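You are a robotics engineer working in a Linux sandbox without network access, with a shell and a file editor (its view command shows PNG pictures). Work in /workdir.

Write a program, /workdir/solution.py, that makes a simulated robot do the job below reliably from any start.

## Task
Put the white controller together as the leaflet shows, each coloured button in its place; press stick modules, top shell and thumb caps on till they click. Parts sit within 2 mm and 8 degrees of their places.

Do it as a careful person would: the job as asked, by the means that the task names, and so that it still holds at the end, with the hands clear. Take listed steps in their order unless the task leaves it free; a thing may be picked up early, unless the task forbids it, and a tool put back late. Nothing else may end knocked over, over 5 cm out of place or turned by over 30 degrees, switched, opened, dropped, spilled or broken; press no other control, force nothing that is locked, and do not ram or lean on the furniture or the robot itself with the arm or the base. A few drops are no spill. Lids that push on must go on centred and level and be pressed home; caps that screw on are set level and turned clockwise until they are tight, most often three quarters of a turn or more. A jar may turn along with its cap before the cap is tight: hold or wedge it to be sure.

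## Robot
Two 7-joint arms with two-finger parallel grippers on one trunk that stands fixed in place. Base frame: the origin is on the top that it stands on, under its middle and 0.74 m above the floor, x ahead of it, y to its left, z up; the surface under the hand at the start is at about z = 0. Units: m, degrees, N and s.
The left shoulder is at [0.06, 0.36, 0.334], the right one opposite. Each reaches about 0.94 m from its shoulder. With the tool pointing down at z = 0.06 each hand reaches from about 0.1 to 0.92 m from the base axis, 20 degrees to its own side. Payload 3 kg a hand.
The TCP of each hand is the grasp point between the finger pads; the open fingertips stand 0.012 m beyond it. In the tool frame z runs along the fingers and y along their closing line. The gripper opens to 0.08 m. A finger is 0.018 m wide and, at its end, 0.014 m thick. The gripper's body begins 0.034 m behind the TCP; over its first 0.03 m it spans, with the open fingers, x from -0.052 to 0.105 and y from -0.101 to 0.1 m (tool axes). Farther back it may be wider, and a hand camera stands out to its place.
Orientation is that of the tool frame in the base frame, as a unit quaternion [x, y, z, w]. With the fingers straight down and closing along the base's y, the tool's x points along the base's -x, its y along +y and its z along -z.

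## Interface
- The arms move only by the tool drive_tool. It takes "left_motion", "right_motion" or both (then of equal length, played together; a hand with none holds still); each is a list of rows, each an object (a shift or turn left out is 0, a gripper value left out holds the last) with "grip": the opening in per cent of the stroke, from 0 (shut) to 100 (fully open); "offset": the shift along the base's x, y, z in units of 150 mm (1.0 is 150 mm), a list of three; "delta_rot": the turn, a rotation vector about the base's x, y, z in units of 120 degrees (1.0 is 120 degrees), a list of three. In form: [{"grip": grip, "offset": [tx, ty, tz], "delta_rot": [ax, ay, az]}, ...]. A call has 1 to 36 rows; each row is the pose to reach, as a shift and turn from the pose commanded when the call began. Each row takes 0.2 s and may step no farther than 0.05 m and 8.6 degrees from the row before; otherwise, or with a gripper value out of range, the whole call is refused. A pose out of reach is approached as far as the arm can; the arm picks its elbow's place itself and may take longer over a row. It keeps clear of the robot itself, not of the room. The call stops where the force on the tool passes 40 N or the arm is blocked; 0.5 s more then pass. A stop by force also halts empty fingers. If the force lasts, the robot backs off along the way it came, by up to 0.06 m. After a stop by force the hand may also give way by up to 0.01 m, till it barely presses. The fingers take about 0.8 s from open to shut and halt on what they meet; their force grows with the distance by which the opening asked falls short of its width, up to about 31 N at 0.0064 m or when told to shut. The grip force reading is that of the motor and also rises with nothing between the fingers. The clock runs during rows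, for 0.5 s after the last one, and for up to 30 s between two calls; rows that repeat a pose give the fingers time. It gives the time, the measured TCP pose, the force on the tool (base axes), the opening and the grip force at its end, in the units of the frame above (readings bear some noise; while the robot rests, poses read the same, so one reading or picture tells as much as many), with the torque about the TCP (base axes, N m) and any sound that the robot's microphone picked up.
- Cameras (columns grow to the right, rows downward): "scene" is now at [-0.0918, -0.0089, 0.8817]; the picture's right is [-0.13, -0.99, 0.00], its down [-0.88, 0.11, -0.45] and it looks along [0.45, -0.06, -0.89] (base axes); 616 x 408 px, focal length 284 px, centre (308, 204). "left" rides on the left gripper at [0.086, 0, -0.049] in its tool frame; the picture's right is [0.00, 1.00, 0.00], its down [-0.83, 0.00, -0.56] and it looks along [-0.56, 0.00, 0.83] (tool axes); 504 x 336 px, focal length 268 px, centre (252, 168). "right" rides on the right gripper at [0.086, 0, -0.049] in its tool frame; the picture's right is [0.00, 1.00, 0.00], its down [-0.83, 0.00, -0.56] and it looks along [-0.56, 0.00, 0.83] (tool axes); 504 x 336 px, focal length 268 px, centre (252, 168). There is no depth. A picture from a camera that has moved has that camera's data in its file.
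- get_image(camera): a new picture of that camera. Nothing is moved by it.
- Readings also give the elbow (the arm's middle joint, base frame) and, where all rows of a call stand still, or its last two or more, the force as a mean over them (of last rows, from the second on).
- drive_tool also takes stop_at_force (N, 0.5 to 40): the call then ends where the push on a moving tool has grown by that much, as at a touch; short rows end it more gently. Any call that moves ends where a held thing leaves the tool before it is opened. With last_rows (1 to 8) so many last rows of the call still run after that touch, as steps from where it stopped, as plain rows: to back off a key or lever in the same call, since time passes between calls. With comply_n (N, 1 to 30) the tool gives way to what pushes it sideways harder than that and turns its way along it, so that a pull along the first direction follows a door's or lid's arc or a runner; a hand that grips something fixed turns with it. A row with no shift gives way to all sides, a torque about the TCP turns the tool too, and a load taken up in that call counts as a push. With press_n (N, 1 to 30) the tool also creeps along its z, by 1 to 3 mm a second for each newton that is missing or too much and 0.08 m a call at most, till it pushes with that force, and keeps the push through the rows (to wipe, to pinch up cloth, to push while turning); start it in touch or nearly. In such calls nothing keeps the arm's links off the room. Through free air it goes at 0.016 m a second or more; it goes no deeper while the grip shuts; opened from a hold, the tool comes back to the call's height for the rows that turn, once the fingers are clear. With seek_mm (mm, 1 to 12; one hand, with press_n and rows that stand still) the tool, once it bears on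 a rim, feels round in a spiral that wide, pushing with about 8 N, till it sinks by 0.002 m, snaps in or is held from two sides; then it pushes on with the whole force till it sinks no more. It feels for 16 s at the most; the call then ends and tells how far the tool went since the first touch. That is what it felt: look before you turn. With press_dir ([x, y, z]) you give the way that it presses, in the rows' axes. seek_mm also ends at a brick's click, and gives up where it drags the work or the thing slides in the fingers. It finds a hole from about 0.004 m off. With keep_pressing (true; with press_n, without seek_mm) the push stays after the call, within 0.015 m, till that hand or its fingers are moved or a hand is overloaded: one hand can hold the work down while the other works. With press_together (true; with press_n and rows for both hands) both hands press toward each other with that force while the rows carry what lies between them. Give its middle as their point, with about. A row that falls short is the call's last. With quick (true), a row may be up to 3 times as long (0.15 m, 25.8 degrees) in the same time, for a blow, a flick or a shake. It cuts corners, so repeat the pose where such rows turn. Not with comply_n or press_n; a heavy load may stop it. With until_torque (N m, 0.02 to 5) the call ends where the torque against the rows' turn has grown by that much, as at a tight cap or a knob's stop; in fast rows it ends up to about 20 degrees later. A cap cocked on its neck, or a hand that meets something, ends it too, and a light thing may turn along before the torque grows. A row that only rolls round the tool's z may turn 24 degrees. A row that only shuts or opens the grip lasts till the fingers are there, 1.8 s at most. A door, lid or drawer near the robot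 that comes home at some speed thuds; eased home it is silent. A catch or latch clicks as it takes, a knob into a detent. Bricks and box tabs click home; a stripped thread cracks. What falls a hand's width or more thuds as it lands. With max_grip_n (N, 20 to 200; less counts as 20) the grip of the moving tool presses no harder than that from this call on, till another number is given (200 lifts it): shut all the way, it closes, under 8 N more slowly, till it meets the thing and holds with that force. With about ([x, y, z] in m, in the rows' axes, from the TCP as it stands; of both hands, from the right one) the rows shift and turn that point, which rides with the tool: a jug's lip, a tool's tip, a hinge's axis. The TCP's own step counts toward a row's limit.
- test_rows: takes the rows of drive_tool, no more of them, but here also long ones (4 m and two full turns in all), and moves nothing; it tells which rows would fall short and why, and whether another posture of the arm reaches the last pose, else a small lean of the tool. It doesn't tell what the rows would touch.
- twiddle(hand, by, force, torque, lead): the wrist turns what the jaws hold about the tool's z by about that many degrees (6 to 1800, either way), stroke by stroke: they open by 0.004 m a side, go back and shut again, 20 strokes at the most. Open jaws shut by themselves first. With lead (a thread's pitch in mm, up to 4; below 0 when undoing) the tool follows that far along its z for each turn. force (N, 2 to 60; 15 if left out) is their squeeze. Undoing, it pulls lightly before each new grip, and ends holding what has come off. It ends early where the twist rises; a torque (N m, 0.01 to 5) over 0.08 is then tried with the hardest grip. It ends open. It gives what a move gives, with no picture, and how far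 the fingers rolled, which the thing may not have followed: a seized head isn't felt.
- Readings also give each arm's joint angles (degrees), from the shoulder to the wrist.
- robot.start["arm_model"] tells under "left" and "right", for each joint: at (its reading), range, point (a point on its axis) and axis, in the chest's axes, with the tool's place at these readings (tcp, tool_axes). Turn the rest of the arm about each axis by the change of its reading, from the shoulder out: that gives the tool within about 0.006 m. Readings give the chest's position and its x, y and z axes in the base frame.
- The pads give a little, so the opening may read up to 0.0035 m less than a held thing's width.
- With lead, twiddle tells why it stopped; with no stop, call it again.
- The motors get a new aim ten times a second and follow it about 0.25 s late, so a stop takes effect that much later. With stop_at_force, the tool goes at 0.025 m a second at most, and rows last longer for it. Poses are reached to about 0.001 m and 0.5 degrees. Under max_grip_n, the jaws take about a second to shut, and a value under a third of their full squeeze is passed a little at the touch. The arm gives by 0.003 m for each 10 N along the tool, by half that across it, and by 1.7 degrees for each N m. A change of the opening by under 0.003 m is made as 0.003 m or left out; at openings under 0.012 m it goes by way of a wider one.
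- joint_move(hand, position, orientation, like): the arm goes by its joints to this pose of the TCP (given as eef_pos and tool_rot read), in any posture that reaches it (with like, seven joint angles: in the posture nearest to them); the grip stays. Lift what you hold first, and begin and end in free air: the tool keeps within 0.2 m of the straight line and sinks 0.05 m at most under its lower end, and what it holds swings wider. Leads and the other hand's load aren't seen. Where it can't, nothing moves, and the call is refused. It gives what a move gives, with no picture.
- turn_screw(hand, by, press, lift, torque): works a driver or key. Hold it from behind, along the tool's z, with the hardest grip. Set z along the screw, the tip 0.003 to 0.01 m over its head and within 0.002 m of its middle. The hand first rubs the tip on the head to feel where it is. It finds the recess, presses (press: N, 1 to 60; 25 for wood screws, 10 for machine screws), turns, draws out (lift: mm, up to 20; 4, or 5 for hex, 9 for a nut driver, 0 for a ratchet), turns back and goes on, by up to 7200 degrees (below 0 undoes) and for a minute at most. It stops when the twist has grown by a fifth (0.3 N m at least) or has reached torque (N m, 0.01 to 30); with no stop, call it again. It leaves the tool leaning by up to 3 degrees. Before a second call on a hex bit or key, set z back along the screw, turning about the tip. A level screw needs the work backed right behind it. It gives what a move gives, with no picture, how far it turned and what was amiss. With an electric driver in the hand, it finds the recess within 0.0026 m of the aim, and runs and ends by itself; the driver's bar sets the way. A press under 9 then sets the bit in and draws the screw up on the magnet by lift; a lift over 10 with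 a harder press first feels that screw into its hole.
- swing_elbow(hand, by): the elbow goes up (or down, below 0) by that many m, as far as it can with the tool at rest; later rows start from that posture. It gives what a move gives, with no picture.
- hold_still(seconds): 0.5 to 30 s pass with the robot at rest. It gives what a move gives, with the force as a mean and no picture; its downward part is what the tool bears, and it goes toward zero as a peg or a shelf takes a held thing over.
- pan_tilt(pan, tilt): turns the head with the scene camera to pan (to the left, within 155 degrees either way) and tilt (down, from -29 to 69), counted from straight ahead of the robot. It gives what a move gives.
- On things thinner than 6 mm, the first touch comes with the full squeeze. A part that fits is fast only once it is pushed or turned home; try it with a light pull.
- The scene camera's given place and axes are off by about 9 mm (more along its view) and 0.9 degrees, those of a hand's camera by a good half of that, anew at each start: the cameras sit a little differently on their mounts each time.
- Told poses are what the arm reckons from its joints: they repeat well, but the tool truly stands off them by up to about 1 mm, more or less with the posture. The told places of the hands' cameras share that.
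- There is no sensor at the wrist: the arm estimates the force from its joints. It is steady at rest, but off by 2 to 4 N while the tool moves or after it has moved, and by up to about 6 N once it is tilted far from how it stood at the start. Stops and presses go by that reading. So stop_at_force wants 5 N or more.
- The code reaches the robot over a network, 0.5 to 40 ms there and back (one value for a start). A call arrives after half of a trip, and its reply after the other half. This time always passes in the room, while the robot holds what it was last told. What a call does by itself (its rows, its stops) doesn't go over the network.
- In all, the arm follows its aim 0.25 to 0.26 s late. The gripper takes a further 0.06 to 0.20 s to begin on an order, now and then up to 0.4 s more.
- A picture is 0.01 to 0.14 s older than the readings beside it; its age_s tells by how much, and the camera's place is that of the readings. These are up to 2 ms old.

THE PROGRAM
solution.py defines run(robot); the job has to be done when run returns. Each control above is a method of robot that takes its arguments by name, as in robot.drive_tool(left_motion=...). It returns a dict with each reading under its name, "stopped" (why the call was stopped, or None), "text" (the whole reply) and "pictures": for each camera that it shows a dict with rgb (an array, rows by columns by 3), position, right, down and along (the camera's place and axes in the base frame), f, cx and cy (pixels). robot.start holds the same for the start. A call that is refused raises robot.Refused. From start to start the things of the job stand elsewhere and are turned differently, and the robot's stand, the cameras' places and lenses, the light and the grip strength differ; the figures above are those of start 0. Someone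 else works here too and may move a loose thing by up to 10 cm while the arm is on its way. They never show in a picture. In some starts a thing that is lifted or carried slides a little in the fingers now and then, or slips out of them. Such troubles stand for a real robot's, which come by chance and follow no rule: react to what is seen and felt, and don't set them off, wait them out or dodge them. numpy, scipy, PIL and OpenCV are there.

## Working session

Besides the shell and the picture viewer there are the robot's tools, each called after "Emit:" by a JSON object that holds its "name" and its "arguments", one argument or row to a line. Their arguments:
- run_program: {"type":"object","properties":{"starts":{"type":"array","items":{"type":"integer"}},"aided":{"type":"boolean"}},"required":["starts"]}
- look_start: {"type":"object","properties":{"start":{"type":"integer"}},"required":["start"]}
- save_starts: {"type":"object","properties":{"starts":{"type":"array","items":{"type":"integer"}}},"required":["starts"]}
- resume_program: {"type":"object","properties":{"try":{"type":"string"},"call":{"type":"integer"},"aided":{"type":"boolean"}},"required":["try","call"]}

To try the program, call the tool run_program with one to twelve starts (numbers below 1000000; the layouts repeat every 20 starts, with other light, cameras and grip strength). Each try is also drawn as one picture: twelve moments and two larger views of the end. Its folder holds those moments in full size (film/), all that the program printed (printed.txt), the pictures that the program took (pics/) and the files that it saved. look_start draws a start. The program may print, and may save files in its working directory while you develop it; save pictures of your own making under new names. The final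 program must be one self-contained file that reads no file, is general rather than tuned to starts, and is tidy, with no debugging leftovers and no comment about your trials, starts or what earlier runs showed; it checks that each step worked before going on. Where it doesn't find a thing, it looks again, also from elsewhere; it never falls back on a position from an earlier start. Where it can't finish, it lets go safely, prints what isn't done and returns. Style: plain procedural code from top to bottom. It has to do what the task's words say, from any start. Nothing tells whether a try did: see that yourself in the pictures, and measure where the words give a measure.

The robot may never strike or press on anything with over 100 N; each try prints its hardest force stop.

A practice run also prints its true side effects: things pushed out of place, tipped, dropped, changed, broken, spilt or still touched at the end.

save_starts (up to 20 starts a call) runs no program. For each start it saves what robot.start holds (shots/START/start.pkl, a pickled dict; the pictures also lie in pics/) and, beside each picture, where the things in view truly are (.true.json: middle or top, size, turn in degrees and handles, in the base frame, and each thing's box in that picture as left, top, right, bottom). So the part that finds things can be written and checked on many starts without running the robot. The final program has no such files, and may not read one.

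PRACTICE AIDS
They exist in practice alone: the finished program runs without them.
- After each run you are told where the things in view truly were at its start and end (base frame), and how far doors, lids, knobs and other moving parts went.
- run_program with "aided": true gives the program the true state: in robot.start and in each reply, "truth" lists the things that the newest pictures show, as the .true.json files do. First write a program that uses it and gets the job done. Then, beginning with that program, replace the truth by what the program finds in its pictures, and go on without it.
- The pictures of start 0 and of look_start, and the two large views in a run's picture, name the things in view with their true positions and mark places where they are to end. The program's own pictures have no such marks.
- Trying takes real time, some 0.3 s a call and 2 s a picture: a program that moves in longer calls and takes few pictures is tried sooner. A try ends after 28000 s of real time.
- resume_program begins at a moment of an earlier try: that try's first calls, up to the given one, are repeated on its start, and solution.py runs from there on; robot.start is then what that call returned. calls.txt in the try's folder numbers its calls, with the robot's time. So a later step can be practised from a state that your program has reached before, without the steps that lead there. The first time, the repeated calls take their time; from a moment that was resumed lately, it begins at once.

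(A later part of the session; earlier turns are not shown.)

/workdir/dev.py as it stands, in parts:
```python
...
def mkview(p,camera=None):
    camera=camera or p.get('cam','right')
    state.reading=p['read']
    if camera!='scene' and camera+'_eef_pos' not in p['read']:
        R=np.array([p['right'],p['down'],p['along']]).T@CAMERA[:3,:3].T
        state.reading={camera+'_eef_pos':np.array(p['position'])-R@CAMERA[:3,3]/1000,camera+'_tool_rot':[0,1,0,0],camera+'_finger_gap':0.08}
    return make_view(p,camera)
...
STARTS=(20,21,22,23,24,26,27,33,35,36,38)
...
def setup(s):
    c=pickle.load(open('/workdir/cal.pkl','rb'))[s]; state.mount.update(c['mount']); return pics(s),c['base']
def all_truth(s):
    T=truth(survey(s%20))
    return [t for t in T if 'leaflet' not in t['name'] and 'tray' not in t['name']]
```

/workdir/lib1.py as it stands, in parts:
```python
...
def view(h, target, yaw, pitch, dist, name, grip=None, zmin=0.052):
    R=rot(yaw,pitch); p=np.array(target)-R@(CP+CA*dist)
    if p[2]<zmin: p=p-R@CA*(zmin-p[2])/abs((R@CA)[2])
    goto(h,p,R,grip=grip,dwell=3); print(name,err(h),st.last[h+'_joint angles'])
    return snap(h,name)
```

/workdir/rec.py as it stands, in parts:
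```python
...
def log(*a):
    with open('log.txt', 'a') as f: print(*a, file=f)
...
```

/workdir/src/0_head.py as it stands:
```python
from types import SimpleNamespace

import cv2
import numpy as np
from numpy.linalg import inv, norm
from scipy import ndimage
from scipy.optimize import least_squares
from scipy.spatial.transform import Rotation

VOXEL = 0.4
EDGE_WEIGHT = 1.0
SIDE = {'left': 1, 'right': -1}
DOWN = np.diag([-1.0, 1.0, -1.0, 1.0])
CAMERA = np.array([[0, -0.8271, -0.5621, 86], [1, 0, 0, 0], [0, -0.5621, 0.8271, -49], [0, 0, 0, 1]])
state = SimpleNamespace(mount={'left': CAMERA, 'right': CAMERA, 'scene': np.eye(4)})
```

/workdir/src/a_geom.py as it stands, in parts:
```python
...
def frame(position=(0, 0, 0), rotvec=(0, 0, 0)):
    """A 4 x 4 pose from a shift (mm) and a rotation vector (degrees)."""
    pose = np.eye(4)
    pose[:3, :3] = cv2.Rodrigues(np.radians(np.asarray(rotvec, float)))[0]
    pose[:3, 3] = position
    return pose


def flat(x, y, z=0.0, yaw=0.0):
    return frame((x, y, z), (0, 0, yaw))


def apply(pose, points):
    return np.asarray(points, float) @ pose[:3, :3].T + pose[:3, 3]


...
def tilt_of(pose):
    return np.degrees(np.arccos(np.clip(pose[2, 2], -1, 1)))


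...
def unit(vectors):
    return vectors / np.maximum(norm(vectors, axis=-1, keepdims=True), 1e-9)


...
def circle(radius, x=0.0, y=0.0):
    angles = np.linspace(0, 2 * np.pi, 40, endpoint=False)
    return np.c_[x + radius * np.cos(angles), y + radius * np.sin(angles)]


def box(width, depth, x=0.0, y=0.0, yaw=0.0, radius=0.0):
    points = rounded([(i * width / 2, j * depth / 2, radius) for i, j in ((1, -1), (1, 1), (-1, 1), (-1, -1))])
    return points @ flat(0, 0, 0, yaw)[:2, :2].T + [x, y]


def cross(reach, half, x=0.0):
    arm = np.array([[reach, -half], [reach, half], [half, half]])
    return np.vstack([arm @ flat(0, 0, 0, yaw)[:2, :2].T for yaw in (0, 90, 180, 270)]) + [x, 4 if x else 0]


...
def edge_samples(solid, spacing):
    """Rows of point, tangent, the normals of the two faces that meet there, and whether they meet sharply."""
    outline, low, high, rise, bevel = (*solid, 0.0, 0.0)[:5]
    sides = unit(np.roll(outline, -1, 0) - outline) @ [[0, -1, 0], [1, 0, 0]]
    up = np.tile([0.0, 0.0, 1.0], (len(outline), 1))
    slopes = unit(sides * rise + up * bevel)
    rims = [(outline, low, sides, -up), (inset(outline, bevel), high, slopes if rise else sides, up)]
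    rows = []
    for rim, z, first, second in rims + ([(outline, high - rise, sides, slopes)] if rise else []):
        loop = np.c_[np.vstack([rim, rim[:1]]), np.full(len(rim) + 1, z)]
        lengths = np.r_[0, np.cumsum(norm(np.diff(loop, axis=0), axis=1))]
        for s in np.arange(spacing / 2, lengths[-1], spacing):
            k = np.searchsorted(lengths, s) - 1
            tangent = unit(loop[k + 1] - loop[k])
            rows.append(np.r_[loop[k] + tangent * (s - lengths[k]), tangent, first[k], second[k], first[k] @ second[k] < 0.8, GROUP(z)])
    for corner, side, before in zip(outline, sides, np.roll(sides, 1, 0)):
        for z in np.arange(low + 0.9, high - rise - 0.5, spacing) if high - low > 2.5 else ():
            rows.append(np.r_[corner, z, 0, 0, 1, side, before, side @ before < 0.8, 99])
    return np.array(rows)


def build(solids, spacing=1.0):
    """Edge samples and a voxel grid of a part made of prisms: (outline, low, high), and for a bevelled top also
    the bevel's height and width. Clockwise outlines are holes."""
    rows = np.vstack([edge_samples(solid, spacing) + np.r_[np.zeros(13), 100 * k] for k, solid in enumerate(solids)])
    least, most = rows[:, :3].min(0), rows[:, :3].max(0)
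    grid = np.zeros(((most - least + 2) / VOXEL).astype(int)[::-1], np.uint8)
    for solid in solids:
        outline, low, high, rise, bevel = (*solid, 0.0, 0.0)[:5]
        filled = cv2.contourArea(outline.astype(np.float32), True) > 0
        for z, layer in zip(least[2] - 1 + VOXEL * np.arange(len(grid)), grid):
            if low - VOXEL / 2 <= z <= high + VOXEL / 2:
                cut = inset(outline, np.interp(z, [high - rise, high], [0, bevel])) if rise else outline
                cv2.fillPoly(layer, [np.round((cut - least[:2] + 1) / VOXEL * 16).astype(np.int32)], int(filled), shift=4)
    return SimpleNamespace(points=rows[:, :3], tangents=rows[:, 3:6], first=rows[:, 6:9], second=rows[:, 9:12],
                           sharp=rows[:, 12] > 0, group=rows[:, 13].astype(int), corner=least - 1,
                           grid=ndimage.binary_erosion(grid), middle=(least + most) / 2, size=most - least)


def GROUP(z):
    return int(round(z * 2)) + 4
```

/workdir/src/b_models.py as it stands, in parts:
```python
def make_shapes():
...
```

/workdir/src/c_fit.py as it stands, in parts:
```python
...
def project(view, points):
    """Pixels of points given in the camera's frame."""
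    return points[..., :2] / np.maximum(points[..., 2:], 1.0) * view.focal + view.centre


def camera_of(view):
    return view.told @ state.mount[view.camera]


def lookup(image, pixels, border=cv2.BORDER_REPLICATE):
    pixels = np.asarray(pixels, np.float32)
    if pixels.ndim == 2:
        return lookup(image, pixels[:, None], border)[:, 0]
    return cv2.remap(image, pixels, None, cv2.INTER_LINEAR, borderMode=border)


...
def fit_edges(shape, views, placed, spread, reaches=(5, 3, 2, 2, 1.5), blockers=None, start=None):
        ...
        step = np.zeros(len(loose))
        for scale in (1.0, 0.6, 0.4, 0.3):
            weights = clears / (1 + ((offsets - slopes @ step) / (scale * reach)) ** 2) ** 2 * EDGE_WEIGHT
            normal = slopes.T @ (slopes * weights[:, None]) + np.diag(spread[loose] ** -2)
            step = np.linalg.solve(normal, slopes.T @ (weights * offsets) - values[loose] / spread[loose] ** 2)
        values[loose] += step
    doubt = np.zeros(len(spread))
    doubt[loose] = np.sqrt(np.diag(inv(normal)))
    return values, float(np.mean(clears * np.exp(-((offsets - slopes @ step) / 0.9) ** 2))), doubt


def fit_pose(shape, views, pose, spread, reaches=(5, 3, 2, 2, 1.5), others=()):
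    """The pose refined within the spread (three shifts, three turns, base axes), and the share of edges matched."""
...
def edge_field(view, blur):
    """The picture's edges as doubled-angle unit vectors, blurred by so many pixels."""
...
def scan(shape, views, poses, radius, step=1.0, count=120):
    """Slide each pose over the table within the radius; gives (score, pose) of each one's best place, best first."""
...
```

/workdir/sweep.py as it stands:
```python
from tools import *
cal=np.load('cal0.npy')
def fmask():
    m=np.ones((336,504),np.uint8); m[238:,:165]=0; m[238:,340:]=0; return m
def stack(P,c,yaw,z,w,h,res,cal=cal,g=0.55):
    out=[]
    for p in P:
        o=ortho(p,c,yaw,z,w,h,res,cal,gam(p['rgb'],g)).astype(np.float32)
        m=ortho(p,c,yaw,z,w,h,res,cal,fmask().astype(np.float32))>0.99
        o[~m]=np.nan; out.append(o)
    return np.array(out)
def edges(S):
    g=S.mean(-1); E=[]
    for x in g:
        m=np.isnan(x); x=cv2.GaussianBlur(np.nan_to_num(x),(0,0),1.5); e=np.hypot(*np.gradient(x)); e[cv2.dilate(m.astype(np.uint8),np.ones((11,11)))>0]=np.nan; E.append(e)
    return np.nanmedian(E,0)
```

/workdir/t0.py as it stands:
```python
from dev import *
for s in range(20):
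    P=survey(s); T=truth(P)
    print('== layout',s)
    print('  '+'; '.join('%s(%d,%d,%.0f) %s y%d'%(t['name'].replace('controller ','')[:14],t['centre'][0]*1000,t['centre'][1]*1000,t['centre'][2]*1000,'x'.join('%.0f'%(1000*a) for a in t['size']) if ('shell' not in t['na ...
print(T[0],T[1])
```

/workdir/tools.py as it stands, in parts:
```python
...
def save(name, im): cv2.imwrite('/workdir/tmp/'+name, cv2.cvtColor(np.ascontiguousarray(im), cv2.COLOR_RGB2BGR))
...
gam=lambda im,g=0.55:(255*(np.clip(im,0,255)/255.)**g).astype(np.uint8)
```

```bash
cd /workdir && python - <<'E'
import re
s=open('src/a_geom.py').read()
s=s.replace(", first[k] @ second[k] < 0.8, GROUP(z)])",", first[k] @ second[k] < 0.8])")
s=s.replace(", side @ before < 0.8, 99])",", side @ before < 0.8])")
s=s.replace("rows = np.vstack([edge_samples(solid, spacing) + np.r_[np.zeros(13), 100 * k] for k, solid in enumerate(solids)])","rows = np.vstack([edge_samples(solid, spacing) for solid in solids])")
s=s.replace('''    return SimpleNamespace(points=rows[:, :3], tangents=rows[:, 3:6], first=rows[:, 6:9], second=rows[:, 9:12],
                           sharp=rows[:, 12] > 0, group=rows[:, 13].astype(int), corner=least - 1,
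                           grid=ndimage.binary_erosion(grid), middle=(least + most) / 2, size=most - least)


def GROUP(z):
    return int(round(z * 2)) + 4
''','''    grid = ndimage.binary_erosion(grid)
    inside = np.argwhere(grid)
    inside = np.random.default_rng(0).choice(inside, 80)[:, ::-1] * VOXEL + least - 1
    sparse = rows[np.unique(np.round(rows[:, :3] / 2), axis=0, return_index=True)[1], :3]
    return SimpleNamespace(points=rows[:, :3], tangents=rows[:, 3:6], first=rows[:, 6:9], second=rows[:, 9:12],
                           sharp=rows[:, 12] > 0, grid=grid, corner=least - 1, inside=inside, sparse=sparse,
                           middle=(least + most) / 2, size=most - least, radius=norm((most - least)[:2]) / 2)
''')
open('src/a_geom.py','w').write(s)
E
grep -n "leaflet\|302" t0.py m*.py sweep.py | head; python - <<'E'
exec(open('/workdir/dev.py').read())
for s in (20,24,35):
    for t in all_truth(s): print(s,t['name'],np.round(1000*np.array(t['centre'])),t['yaw'],t['tilt'],[k for k in t if k not in('name','centre','yaw','tilt')] if 'lower' in t['name'] else '')
E
```

```text
20 rumble motor [468.  47.  19.] 63.0 0 
20 rumble motor [399. -95.  19.] -167.0 0 
20 controller battery [454. -50.  11.] -166.0 0 
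20 controller board [272. 227.  11.] 129.0 0 
20 button pad [ 482. -224.    9.] -94.0 16 
20 direction pad [ 196. -236.    9.] -86.0 0 
20 stick module [ 300. -138.   15.] -66.0 90 
20 top shell [398. 210.  16.] -90.0 0 
20 lower shell [316.  30.  17.] -90.0 0 ['size', 'foot_top_z']
20 orange button [ 456. -118.   16.] -125.0 0 
20 yellow button [397. 100.  16.] -143.0 0 
20 purple button [388.  34.  16.] 165.0 0 
20 teal button [403.  69.  16.] -32.0 0 
20 thumb cap [310. 135.  14.] 81.0 0 
20 stick module [ 323. -181.   15.] -135.0 90 
20 thumb cap [ 257. -150.   14.] -90.0 0 
24 rumble motor [499. -18.  10.] -98.0 90 
24 rumble motor [439.  -7.  19.] -163.0 0 
24 controller battery [393. -96.  11.] -36.0 0 
24 controller board [259. 149.  11.] -3.0 0 
24 button pad [ 362. -225.   10.] 28.0 0 
24 direction pad [ 485. -192.   13.] 178.0 25 
24 top shell [398. 210.  16.] -90.0 0 
24 lower shell [316.  30.  17.] -90.0 0 ['size', 'foot_top_z']
24 teal button [430.  85.  16.] 170.0 0 
24 yellow button [399. -40.  16.] -65.0 0 
24 orange button [487. 233.   9.] -162.0 0 
24 stick module [319. -76.  15.] -169.0 90 
24 thumb cap [ 271. -115.   14.] 77.0 0 
24 purple button [ 339. -138.   16.] 108.0 0 
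24 stick module [ 313. -150.   18.] -90.0 0 
24 thumb cap [ 278. -176.   14.] 88.0 0 
35 rumble motor [395.  25.  19.] 106.0 0 
35 rumble motor [441. -96.  19.] 33.0 0 
35 controller battery [423.  82.  11.] -136.0 0 
35 controller board [296. 232.  11.] -81.0 0 
35 button pad [ 236. -208.   10.] 77.0 0 
35 orange button [484.  15.   5.] -92.0 90 
35 teal button [421. -28.  16.] 162.0 0 
35 direction pad [ 437. -300.    9.] 66.0 0 
35 stick module [328. -87.  15.] 63.0 90 
35 stick module [ 313. -150.   18.] -90.0 0 
35 top shell [397. 210.  16.] -90.0 0 
35 lower shell [316.  30.  17.] -90.0 0 ['size', 'foot_top_z']
35 thumb cap [ 257. -100.   14.] -90.0 0 
35 purple button [405. -58.  16.] 180.0 0 
35 yellow button [ 373. -144.   16.] 2.0 0 
35 thumb cap [ 270. -141.   14.] -96.0 0 
```

```bash
cd /workdir && cat > src/b_parts.py <<'E'
def make_kinds():
    """For each kind of part: its shape, colour (see colours_of), the turn that leaves it alike, the tilts at which it
    can rest, and its grips (direction of closing, width, height of the fingertips, offsets along the fingers)."""
    shapes = make_shapes()
    table = {
        'lower shell': ((-0.75, 0.0, 0.0), 360, (0,), []),
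        'top shell': ((0.4, 0.04, -0.07), 360, (0,), [(90, 58, 6, (0,))]),
        'board': ((-0.7, -0.7, -0.4), 360, (0,), [(90, 46.3, 0.8, (20, -20, 26))]),
        'battery': ((-0.3, -0.46, 0.47), 180, (0,), [(0, 46, 4, (0, 4, -4))]),
        'motor': ((-0.3, 0.1, -0.3), 360, (0, 90), [(None, 20, 11, (0,))]),
        'module': ((0.1, 0.04, -0.08), 90, (0, 90), [(0, 16, 3.5, (0, 3, -3))]),
        'direction pad': ((-0.7, 0.0, 0.0), 90, (0, 90, 180), [(0, 24, 6, (0,))]),
        'button pad': ((0.1, 0.02, -0.07), 90, (0, 180), [(0, 39.4, 3, (0,))]),
        'teal button': ((-0.5, -0.8, 0.0), 1, (0, 90, 180), [(None, 9, 7, (0, 3.5, -3.5))]),
        'yellow button': ((-0.3, 0.26, -1.5), 1, (0, 90, 180), [(None, 9, 7, (0, 3.5, -3.5))]),
        'purple button': ((-0.4, 0.33, 0.66), 1, (0, 90, 180), [(None, 9, 7, (0, 3.5, -3.5))]),
        'orange button': ((-0.4, 0.64, -0.88), 1, (0, 90, 180), [(None, 9, 7, (0, 3.5, -3.5))]),
        'cap': ((-1.0, 0.0, 0.0), 1, (0, 71, 180), [(None, 19, 6, (0, 2, -2))])}
    return {name: SimpleNamespace(name=name, shape=shapes['button' if name.endswith(' button') else name],
                                  colour=np.array(colour), period=period, tilts=tilts, grips=grips,
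                                  count=2 if name in ('motor', 'module', 'cap') else 1)
            for name, (colour, period, tilts, grips) in table.items()}
E
cat > src/e_see.py <<'E'
# ---------------------------------------------------------------- finding things

def floor_at(points):
    """The height of the tray or the table under each point."""
    local = apply(inv(state.base), points) - TRAY_MIDDLE
    return state.base[2, 3] - TRAY_SIZE[2] * (np.abs(local[..., :2]) > TRAY_SIZE[:2] / 2).any(-1)


def pixels_of(view, points):
    return project(view, apply(inv(camera_of(view)), points))


def colours_of(view, points, blur=0.7):
    """Log lightness, log red to green and log blue to green at the points, against the tray's; and which are in sight."""
    if ('colour', blur) not in view.fields:
        logs = np.log(cv2.GaussianBlur(view.rgb.astype(np.float32), (0, 0), blur) + 6)
        view.fields['colour', blur] = logs @ np.float32([[1 / 3, 1, 0], [1 / 3, -1, -1], [1 / 3, 0, 1]])
    pixels = pixels_of(view, points)
    seen = lookup(view.free, pixels, cv2.BORDER_CONSTANT) > 0.99
    return lookup(view.fields['colour', blur], pixels) - state.white[view.camera], seen


def balance_white(views):
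    points = apply(state.base, [(u, v, 0) for u in range(-250, 251, 10) for v in range(-110, 121, 10)])
    samples = [colours[seen] for colours, seen in (colours_of(view, points) for view in views)]
    state.white[views[0].camera] = state.white[views[0].camera] + np.median(np.vstack(samples), 0)


def likeness(kind, colours):
    chroma = 0.09 + 0.25 * norm(kind.colour[1:])
    return 1 / (1 + 0.25 * (((colours - kind.colour) / [0.4, chroma, chroma]) ** 2).sum(-1)) ** 2


def colour_match(kind, views, pose):
    samples = np.vstack([colours[seen] for colours, seen in (colours_of(view, apply(pose, kind.shape.inside)) for view in views)])
    return likeness(kind, samples.mean(0)) if len(samples) > 20 else 0.0
E
cat >> src/0_head.py <<'E'
TRAY_SIZE, TRAY_MIDDLE = np.array([540.0, 260.0, 8.05]), np.array([0.0, 7.0, 0.0])
state.white = {'left': np.zeros(3), 'right': np.zeros(3)}
E
cat >> dev.py <<'E'
KINDS=make_kinds()
NAMES={'rumble motor':'motor','controller battery':'battery','controller board':'board','stick module':'module','thumb cap':'cap'}
def tkind(t): return KINDS[NAMES.get(t['name'],t['name'])]
def prepared(s):
    P,state.base=setup(s); V=[mkview(p) for p in P if p['name']=='survey']
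    state.white={'left':np.zeros(3),'right':np.zeros(3)}
    for h in SIDE: balance_white([v for v in V if v.camera==h])
    return P,V
E
cat > t1.py <<'E'
from dev import *
stats={}
for s in STARTS:
    P,V=prepared(s); C=[mkview(p) for p in P if p['name']=='cal']
    for t in all_truth(s):
        k=tkind(t); c=1000*np.array(t['centre'])
        if t['tilt']>5: continue
        pose=flat(c[0],c[1],1000*t['foot_top_z'][0],t['yaw'])@frame(-k.shape.middle*[1,1,0])
        if 'button' in k.name or k.name in('cap',): pose=flat(c[0],c[1],1000*t['foot_top_z'][0])
        pose=scan(k.shape,V,[pose],4)[0][1]
        for v in V+C:
            col,seen=colours_of(v,apply(pose,k.shape.inside))
            if seen.mean()>0.9: stats.setdefault(k.name,[]).append(col[seen].mean(0))
for k,a in stats.items(): a=np.array(a); print('%-20s'%k,len(a),np.percentile(a,5,0),np.median(a,0),np.percentile(a,95,0))
E
python t1.py
```

```text
motor                105 [-0.54  0.11 -0.47] [-0.27  0.17 -0.32] [ 0.12  0.25 -0.12]
battery              52 [-0.73 -0.47  0.37] [-0.24 -0.39  0.41] [-0.02 -0.31  0.44]
board                20 [-0.78 -0.7  -0.36] [-0.69 -0.6  -0.34] [-0.23 -0.43 -0.28]
direction pad        15 [-1.14 -0.   -0.04] [-0.8   0.02 -0.01] [-0.5   0.02  0.01]
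top shell            12 [ 0.27  0.03 -0.08] [ 0.31  0.04 -0.07] [ 0.39  0.04 -0.07]
lower shell          130 [-1.35  0.   -0.01] [-1.02  0.01  0.01] [-0.56  0.02  0.02]
orange button        48 [-1.01  0.53 -0.95] [-0.66  0.61 -0.7 ] [-0.37  0.67 -0.53]
yellow button        78 [-0.92  0.22 -1.49] [-0.45  0.25 -1.24] [-0.11  0.27 -0.86]
purple button        88 [-1.05  0.22  0.52] [-0.59  0.31  0.63] [-0.26  0.35  0.71]
teal button          72 [-1.   -0.91 -0.02] [-0.69 -0.72  0.  ] [-0.42 -0.53  0.02]
cap                  144 [-1.95  0.01 -0.04] [-1.31  0.03 -0.02] [-0.77  0.04 -0.  ]
button pad           11 [ 0.11  0.01 -0.09] [ 0.17  0.02 -0.07] [ 0.3   0.03 -0.06]
module               64 [-0.81 -0.11 -0.14] [-0.2  -0.   -0.09] [ 0.23  0.03 -0.06]
```

```bash
cd /workdir && python - <<'E'
s=open('src/b_parts.py').read()
for a,b in [("(-0.75, 0.0, 0.0), 360","(-0.9, 0.0, 0.0), 360"),("(0.4, 0.04, -0.07)","(0.3, 0.04, -0.07)"),("(-0.7, -0.7, -0.4)","(-0.6, -0.6, -0.34)"),("(-0.3, -0.46, 0.47)","(-0.3, -0.4, 0.42)"),
("(-0.3, 0.1, -0.3)","(-0.25, 0.17, -0.32)"),("(0.1, 0.04, -0.08)","(-0.15, -0.02, -0.09)"),("(-0.7, 0.0, 0.0), 90","(-0.8, 0.02, 0.0), 90"),("(0.1, 0.02, -0.07)","(0.15, 0.02, -0.07)"),
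("(-0.5, -0.8, 0.0)","(-0.65, -0.72, 0.0)"),("(-0.3, 0.26, -1.5)","(-0.45, 0.25, -1.24)"),("(-0.4, 0.33, 0.66)","(-0.55, 0.31, 0.63)"),("(-0.4, 0.64, -0.88)","(-0.6, 0.61, -0.7)"),("(-1.0, 0.0, 0.0)","(-1.25, 0.03, -0.02)")]:
    assert a in s,a; s=s.replace(a,b)
open('src/b_parts.py','w').write(s)
E
cat >> src/e_see.py <<'E'


def clutter_of(view, points, blur):
    """How much the picture holds edges of several directions around the points."""
    if ('clutter', blur) not in view.fields:
        strength = cv2.GaussianBlur(norm(edge_field(view, 0.5), axis=2) ** 2, (0, 0), blur)
        aligned = cv2.GaussianBlur(edge_field(view, 0.5) * norm(edge_field(view, 0.5), axis=2, keepdims=True), (0, 0), blur)
        view.fields['clutter', blur] = np.sqrt(np.maximum(strength - norm(aligned, axis=2), 0))
    return lookup(view.fields['clutter', blur], pixels_of(view, points))


def behind_leaflet(view, points):
    """Which of the points show against the leaflet or are hidden by it."""
    if state.leaflet is None:
        return np.zeros(points.shape[:-1], bool)
    eye, local = apply(inv(state.leaflet), camera_of(view)[:3, 3]), apply(inv(state.leaflet), points)
    share = eye[2] / np.maximum(eye[2] - local[..., 2], 1e-6)
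    crossing = eye + (local - eye) * share[..., None]
    return (abs(crossing[..., 0]) < LEAFLET_SIZE[0] / 2) & (crossing[..., 1] > 8) & (crossing[..., 1] < LEAFLET_SIZE[1])


def likely_spots(kind, views, known, count):
    """The places on the table that look most like this kind, away from the known things."""
    x, y = np.meshgrid(np.arange(60, 680, 2.0), np.arange(-560, 480, 2.0))
    points = np.dstack([x, y, 0 * x])
    points[..., 2] = floor_at(points) + kind.shape.size[2] * 0.6
    total, weight = np.zeros(x.shape), np.full(x.shape, 0.3)
    reach = min(kind.shape.size[:2].min() / 4, 9)
    for view in views:
        colours, seen = colours_of(view, points, 1.5)
        seen &= ~behind_leaflet(view, points)
        evidence = cv2.GaussianBlur(likeness(kind, colours) * seen, (0, 0), max(reach, kind.shape.radius / 4) / 2)
        total += seen * evidence * (clutter_of(view, points, 5.0) if kind.shape.radius < 40 else 1)
        weight += seen
    evidence = total / weight
    for thing in known:
        outline = (apply(thing.pose, thing.kind.shape.sparse)[:, :2] - [x[0, 0], y[0, 0]]) / 2
        cv2.fillConvexPoly(evidence, cv2.convexHull(outline.round().astype(np.int32)), 0)
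    spots = []
    for _ in range(count):
        best = np.unravel_index(evidence.argmax(), evidence.shape)
        spots.append(points[best])
        evidence[np.hypot(x - x[best], y - y[best]) < kind.shape.radius + 3] = 0
    return spots


def resting_poses(kind, spot):
    """The ways in which such a part can rest at the spot: on the tray, on the table or across the tray's edge."""
    shape, step = kind.shape, min(30, 200 / kind.shape.size.max() * 1.7)
    around = spot + np.c_[circle(shape.radius + 6), np.zeros(40)]
    floors = floor_at(around)
    turns = [(flat(0, 0, 0, yaw) @ frame(rotvec=(0, tilt, 0)) @ flat(0, 0, 0, roll), floor)
             for tilt in kind.tilts for yaw in np.arange(0, 360 if tilt % 180 else kind.period, step)
             for roll in range(0, kind.period if tilt % 180 else 1, 90) for floor in np.unique(floors)]
    if np.ptp(floors) and kind.name not in ('lower shell', 'top shell'):
        uphill = unit((around - spot).T @ (floors - floors.mean()))
        turns += [(frame(rotvec=np.cross(uphill, [0, 0, angle])) @ turn, floor) for turn, floor in turns
                  if floor == floors.min() and tilt_of(turn) < 1 for angle in np.array([200, 400, 600]) / shape.size[:2].min()
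                  if angle < 40]
    return [flat(*spot[:2], floor) @ frame(-apply(turn, shape.middle) * [1, 1, 0] - [0, 0, apply(turn, shape.sparse)[:, 2].min()]) @ turn
            for turn, floor in turns]


def match_at(kind, views, spot, radius, step=1.5):
    """The best fit of such a part near the spot, as a thing with a score from 0 to 1."""
    views = [view for view in views if colours_of(view, spot[None])[1][0]]
    found, tried = [SimpleNamespace(kind=kind, pose=flat(*spot), score=0.0)], []
    for _, pose in scan(kind.shape, views, resting_poses(kind, spot), radius, step) if views else ():
        if len(tried) < 4 and all(pose[:3, 2] @ other[:3, 2] < 0.95 or abs(pose[2, 3] - other[2, 3]) > 4 for other in tried):
            tried.append(pose)
            tilt = 0.3 if tilt_of(pose) % 180 < 1 else 4
            pose, match = fit_pose(kind.shape, views, pose, [3, 3, 0.3 + tilt / 4, tilt, tilt, 5], (3, 2, 1.5))
            found.append(SimpleNamespace(kind=kind, pose=pose, score=match * colour_match(kind, views, pose) ** 0.5))
    return max(found, key=lambda thing: thing.score)


def middle_of(thing):
    return apply(thing.pose, thing.kind.shape.middle)
E
cat >> src/0_head.py <<'E'
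LEAFLET_SIZE = (420.0, 302.0)
state.leaflet = None
E
cat >> src/e_see.py <<'E'


def find_leaflet(views):
    """The leaflet's pose: x along its foot, y up the sheet, z out of its face."""
    width, height = LEAFLET_SIZE
    panels = [(x, y, 100.8, 88) for x in (-151.2, -50.4, 50.4, 151.2) for y in (141, 228.5)]
    panels += [(x, 52, 201.6, 90) for x in (-100.8, 100.8)]
    sheet = build([(box(width, height, 0, height / 2), -1, 0)] + [(box(w, h, x, y), 0, 0.1) for x, y, w, h in panels], 6.0)
    guess = state.base @ flat(0, 180, -TRAY_SIZE[2])
    tries = [guess @ flat(0, 0, 0, yaw) @ frame(rotvec=(62, 0, 0)) for yaw in range(-12, 13, 3)]
    return fit_pose(sheet, views, scan(sheet, views, tries, 120, 4, 300)[0][1], [5, 5, 0.3, 0.1, 0.3, 1])
E
cat > t1.py <<'E'
from dev import *
import sys
for s in map(int,sys.argv[1:]) if sys.argv[1:] else STARTS:
    P,V=prepared(s); t0=time.time()
    state.leaflet,m=find_leaflet([mkview(p) for p in P if p['name']=='leaflet']); print(s,'leaflet',state.leaflet[:3,3],m,'%.1f s'%(time.time()-t0))
    known=[SimpleNamespace(kind=KINDS['lower shell'],pose=state.base)]
    T=all_truth(s)
    for name,k in KINDS.items():
        t0=time.time()
        if name=='lower shell': continue
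        big=k.shape.radius>40
        found=[match_at(k,V,spot,30 if big else 8,3 if big else 1.5) for spot in likely_spots(k,V,known,2 if big else k.count+3)]
        out=''
        for f in found:
            d=[norm(middle_of(f)[:2]-1000*np.array(t['centre'][:2])) for t in T]; t=T[int(np.argmin(d))]
            if min(d)<6 and tkind(t) is k: out+=' [%.2f e%.0f t%.0f/%d]'%(f.score,min(d),tilt_of(f.pose),t['tilt'])
            else: out+=' %.2f%s'%(f.score,'('+t['name'][:7]+')' if min(d)<12 else '')
        print('   %-14s'%name,out,'%.1fs'%(time.time()-t0))
        if big: known.append(max(found,key=lambda f:f.score))
E
python t1.py 20 24 35
```

```text
20 leaflet [519.91  49.24   0.69] 0.697239770449416 1.1 s
   top shell       0.22(top she) 0.18 3.8s
   board           [0.79 e1 t0/0] 0.28 2.7s
   battery         0.49(control) 0.44(control) 0.07(teal bu) 0.08 0.6s
   motor           [0.53 e5 t0/0] 0.27 [0.59 e2 t0/0] 0.20 0.22 1.3s
   module          [0.43 e1 t92/90] [0.44 e0 t89/90] 0.48(stick m) 0.42 0.39(stick m) 0.6s
   direction pad   0.37 0.40(thumb c) 0.38 0.32 0.5s
   button pad      [0.52 e3 t0/16] 0.25 0.27(stick m) 0.22(stick m) 0.6s
   teal button     [0.46 e2 t0/0] 0.28(stick m) 0.25 0.28 0.3s
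   yellow button   [0.45 e2 t180/0] 0.45(rumble ) 0.31(rumble ) 0.47(rumble ) 0.3s
   purple button   [0.66 e2 t0/0] 0.16 0.20 0.17 0.3s
   orange button   [0.69 e2 t0/0] 0.43 0.45(rumble ) 0.32(rumble ) 0.3s
   cap             0.37 0.48 [0.56 e1 t0/0] 0.40 0.35(directi) 0.5s
24 leaflet [514.46  15.71   1.58] 0.7092944850467733 1.2 s
   top shell       0.24(top she) 0.24 3.8s
   board           [0.66 e1 t0/0] 0.39 7.5s
   battery         [0.58 e4 t0/0] 0.29(control) 0.10(purple ) 0.08(teal bu) 0.5s
   motor           0.36(orange ) 0.33 0.28(orange ) 0.21 0.31 1.7s
   module          [0.49 e1 t0/0] 0.42(stick m) [0.45 e1 t91/90] 0.40(button ) 0.44(button ) 0.8s
   direction pad   0.40 0.38 0.39 0.35(thumb c) 0.6s
   button pad      [0.71 e0 t0/0] 0.28 0.30(stick m) 0.27(stick m) 0.7s
   teal button     [0.68 e1 t0/0] 0.25 0.21(stick m) [0.34 e4 t88/0] 0.4s
   yellow button   [0.68 e1 t0/0] 0.32(rumble ) 0.60(orange ) 0.28 0.3s
   purple button   [0.72 e0 t0/0] 0.19 0.18 [0.71 e0 t0/0] 0.3s
   orange button   [0.87 e2 t0/0] 0.35(rumble ) 0.33 0.35(yellow ) 0.3s
   cap             0.45(directi) [0.63 e0 t0/0] 0.43 0.43 0.42 0.5s
35 leaflet [520.47  23.29   1.37] 0.6903044147289946 1.3 s
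   top shell       0.25 0.20 3.7s
   board           [0.80 e1 t4/0] 0.28 2.6s
   battery         0.53(control) 0.36(control) 0.11 0.08 0.5s
   motor           0.31(orange ) 0.19 0.39(orange ) 0.33 [0.65 e1 t0/0] 2.3s
   module          0.50(button ) [0.60 e0 t0/0] 0.50(button ) 0.49(button ) 0.48(stick m) 0.7s
   direction pad   0.37 0.37 0.35 [0.71 e0 t0/0] 0.6s
   button pad      0.48 0.25(stick m) 0.27(stick m) 0.22(purple ) 0.6s
   teal button     [0.81 e1 t0/0] 0.29 0.25 0.23 0.4s
   yellow button   [0.67 e0 t0/0] 0.29(rumble ) 0.45(orange ) 0.19(rumble ) 0.3s
   purple button   [0.77 e1 t0/0] [0.77 e1 t0/0] 0.23 0.22 0.4s
   orange button   [0.65 e2 t90/90] [0.65 e2 t90/90] 0.36(yellow ) 0.30(rumble ) 0.3s
   cap             0.43 [0.60 e1 t0/0] [0.66 e0 t0/0] 0.43 0.39(directi) 0.5s
```

```bash
cd /workdir && cat > t2.py <<'E'
from dev import *
import sys
s=int(sys.argv[1]); P,V=prepared(s)
state.leaflet,m=find_leaflet([mkview(p) for p in P if p['name']=='leaflet'])
y,x=np.meshgrid(np.arange(420,-500,-1.0),np.arange(600,100,-1.0)); X=np.dstack([x,y,0*x]); X[...,2]=floor_at(X)+8
tot=0;w=1e-3;cl=0
for v in V:
    c,seen=colours_of(v,X); seen&=~behind_leaflet(v,X); tot=tot+c*seen[...,None]; w=w+seen; cl=cl+clutter_of(v,X,5.0)*seen
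c=tot/w[...,None]; G=c[...,0]-(c[...,1]+c[...,2])/3
rgb=np.clip(140*np.exp(0.7*np.dstack([G+c[...,1],G,G+c[...,2]])),0,255).astype(np.uint8)
cl=np.clip(cl/w*400,0,255).astype(np.uint8)
save('o.png',grid([rgb,np.dstack([cl]*3),gam(V[1].rgb)[::-1,::-1]],2)[:840])
E
python t2.py 20
```

```text
(no output)
```

View /workdir/tmp/o.png

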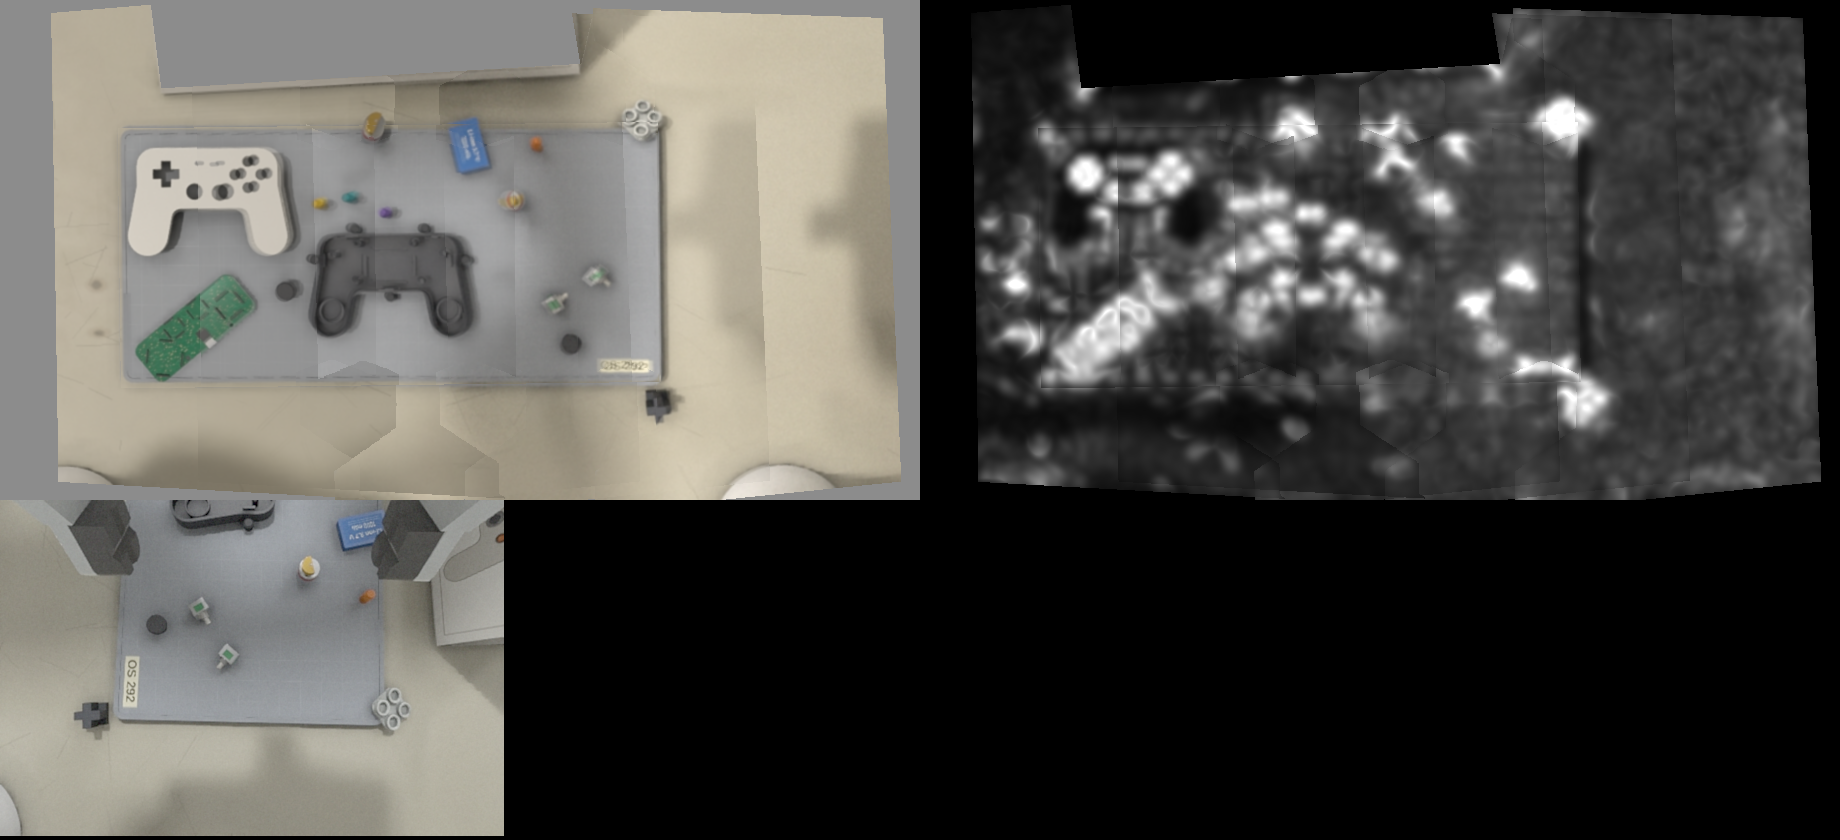

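```bash
cd /workdir && python - <<'E'
s=open('src/e_see.py').read()
a=s.index('def clutter_of'); b=s.index('def behind_leaflet'); s=s[:a]+s[b:]
a=s.index('def likely_spots'); b=s.index('def resting_poses')
s=s[:a]+'''def table_map(views):
    """The table seen from above in cells of 2 mm: each cell's point, its colour, and its contrast to the bare floor."""
    x, y = np.meshgrid(np.arange(60, 680, 2.0), np.arange(-560, 480, 2.0))
    floor = floor_at(np.dstack([x, y, 0 * x]))
    points = np.dstack([x, y, floor + 9])
    total, weight = 0, 0
    for view in views:
        colours, seen = colours_of(view, points, 1.0)
        share = seen * ~behind_leaflet(view, points) * unit(camera_of(view)[:3, 3] - points)[..., 2] ** 6
        total, weight = total + colours * share[..., None], weight + share
    colours, seen = total / np.maximum(weight, 1e-9)[..., None], weight > 0
    contrast = np.zeros_like(colours)
    for cells in (seen & (floor == level) for level in np.unique(floor[seen])):
        contrast[cells] = colours[cells] - np.median(colours[cells], 0)
    return SimpleNamespace(points=points, colours=colours, contrast=contrast)


def likely_spots(kind, table, known):
    """The places that look most like this kind, best first, away from the known things."""
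    radius = kind.shape.radius
    coded = np.clip(table.contrast * 80 + 128.5, 0, 255).astype(np.uint8)
    contrast = norm((coded - cv2.medianBlur(coded, int(radius + 8) * 2 + 1).astype(float)) / 80 * [1, 2, 2], axis=2)
    evidence = likeness(kind, table.colours) * contrast ** 2 / (contrast ** 2 + 0.25 ** 2)
    for thing in known:
        outline = (apply(thing.pose, thing.kind.shape.sparse) - table.points[0, 0])[:, :2] / 2
        hull = cv2.convexHull(outline.round().astype(np.int32))
        cv2.polylines(cv2.fillConvexPoly(evidence, hull, 0), [hull], True, 0, 3)
    evidence = cv2.GaussianBlur(evidence, (0, 0), radius / 4)
    while evidence.max() > 0.08:
        spot = table.points[np.unravel_index(evidence.argmax(), evidence.shape)]
        evidence[norm(table.points - spot, axis=2) < 1.2 * radius + 5] = 0
        yield spot


'''+s[b:]
s=s.replace("chroma = 0.09 + 0.25 * norm(kind.colour[1:])","chroma = 0.06 + 0.17 * norm(kind.colour[1:])")
open('src/e_see.py','w').write(s)
s=open('src/c_fit.py').read()
s=s.replace("float(np.mean(clears * np.exp","float(np.mean(clears ** 3 * np.exp")
open('src/c_fit.py','w').write(s)
E
cat > t1.py <<'E'
from dev import *
import sys, itertools
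for s in map(int,sys.argv[1:]) if sys.argv[1:] else STARTS:
    P,V=prepared(s); t0=time.time()
    state.leaflet,m=find_leaflet([mkview(p) for p in P if p['name']=='leaflet']); print(s,'leaflet',state.leaflet[:3,3],m,'%.1f s'%(time.time()-t0))
    known=[SimpleNamespace(kind=KINDS['lower shell'],pose=state.base)]
    T=all_truth(s); table=table_map(V)
    for name,k in KINDS.items():
        t0=time.time()
        if name=='lower shell': continue
        big=k.shape.radius>40
        found=[match_at(k,V,spot,4+0.4*k.shape.radius,3 if big else 1.5) for spot in itertools.islice(likely_spots(k,table,known),2 if big else k.count+3)]
        out=''
        for f in found:
            d=[norm(middle_of(f)[:2]-1000*np.array(t['centre'][:2])) for t in T]; t=T[int(np.argmin(d))]
            if min(d)<6 and tkind(t) is k: out+=' [%.2f e%.0f t%.0f/%d]'%(f.score,min(d),tilt_of(f.pose),t['tilt'])
            else: out+=' %.2f%s'%(f.score,'('+t['name'][:7]+')' if min(d)<12 else '')
        print('   %-14s'%name,out,'%.1fs'%(time.time()-t0))
        if big: known.append(max(found,key=lambda f:f.score))
E
python t1.py 20 24 35
```

```text
20 leaflet [519.91  49.24   0.69] 0.6624684677516322 1.2 s
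   top shell       [0.72 e1 t0/0] 0.13 6.1s
   board           [0.76 e1 t0/0] 0.20 4.4s
   battery         [0.65 e2 t0/0] 0.03 0.02 0.9s
   motor           0.08 0.05 0.13 0.03 0.03 1.2s
   module          0.37(button ) 0.40 [0.34 e2 t90/90] 0.37 0.17(directi) 0.6s
   direction pad   0.34(thumb c) 0.22(thumb c) [0.69 e1 t0/0] 0.28 0.6s
   button pad      [0.53 e4 t6/16] 0.08 0.28 0.27 0.9s
   teal button     [0.45 e2 t0/0] 0.16(control) 0.13 0.2s
   yellow button   [0.43 e2 t180/0] 0.33(rumble ) 0.18(rumble ) 0.32 0.2s
   purple button   [0.62 e2 t0/0] 0.1s
   orange button   [0.66 e2 t0/0] 0.32 0.32(rumble ) 0.21(rumble ) 0.2s
   cap             [0.52 e1 t0/0] 0.31(directi) [0.49 e0 t0/0] 0.27(rumble ) 0.16 0.4s
24 leaflet [514.46  15.71   1.58] 0.6677039443041454 1.2 s
   top shell       [0.68 e1 t0/0] 0.03 6.1s
   board           [0.62 e1 t0/0] 0.24 8.5s
   battery         [0.69 e0 t0/0] 0.12 0.3s
   motor           0.18 0.10 0.12 0.03 0.18 1.6s
   module          [0.42 e1 t0/0] 0.22 0.15 0.16 0.17 0.6s
   direction pad   [0.60 e0 t26/25] 0.26(thumb c) 0.24(thumb c) 0.16 0.9s
   button pad      0.16 [0.70 e0 t0/0] 0.29 0.23 0.8s
   teal button     [0.66 e1 t0/0] 0.15 0.2s
   yellow button   [0.66 e1 t0/0] 0.22(rumble ) 0.44(orange ) 0.16 0.2s
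   purple button   [0.63 e0 t0/0] 0.1s
   orange button   [0.68 e3 t0/0] 0.25(rumble ) 0.21 0.23(yellow ) 0.3s
   cap             0.40(directi) [0.60 e0 t0/0] [0.57 e0 t0/0] 0.18 0.09 0.5s
35 leaflet [520.47  23.29   1.37] 0.6482509062315687 1.4 s
   top shell       [0.79 e1 t0/0] 0.15 3.8s
   board           [0.78 e1 t3/0] 0.07 3.0s
   battery         [0.73 e1 t0/0] 0.18 0.8s
   motor           0.12 0.21 0.09 0.08 0.17 1.0s
   module          0.27 [0.57 e0 t0/0] 0.24 0.20(directi) 0.14 0.5s
   direction pad   [0.68 e0 t0/0] 0.26(thumb c) 0.25(thumb c) 0.14 0.6s
   button pad      0.22 [0.67 e0 t0/0] 0.10 0.29 0.8s
   teal button     [0.79 e1 t0/0] 0.15 0.1s
   yellow button   [0.65 e0 t0/0] 0.28(orange ) 0.11(rumble ) 0.17(rumble ) 0.2s
   purple button   [0.76 e1 t0/0] 0.1s
   orange button   [0.59 e2 t90/90] 0.41(orange ) 0.15(rumble ) 0.21(rumble ) 0.2s
   cap             [0.58 e0 t0/0] [0.64 e0 t0/0] 0.33(directi) 0.15 0.15 0.4s
```

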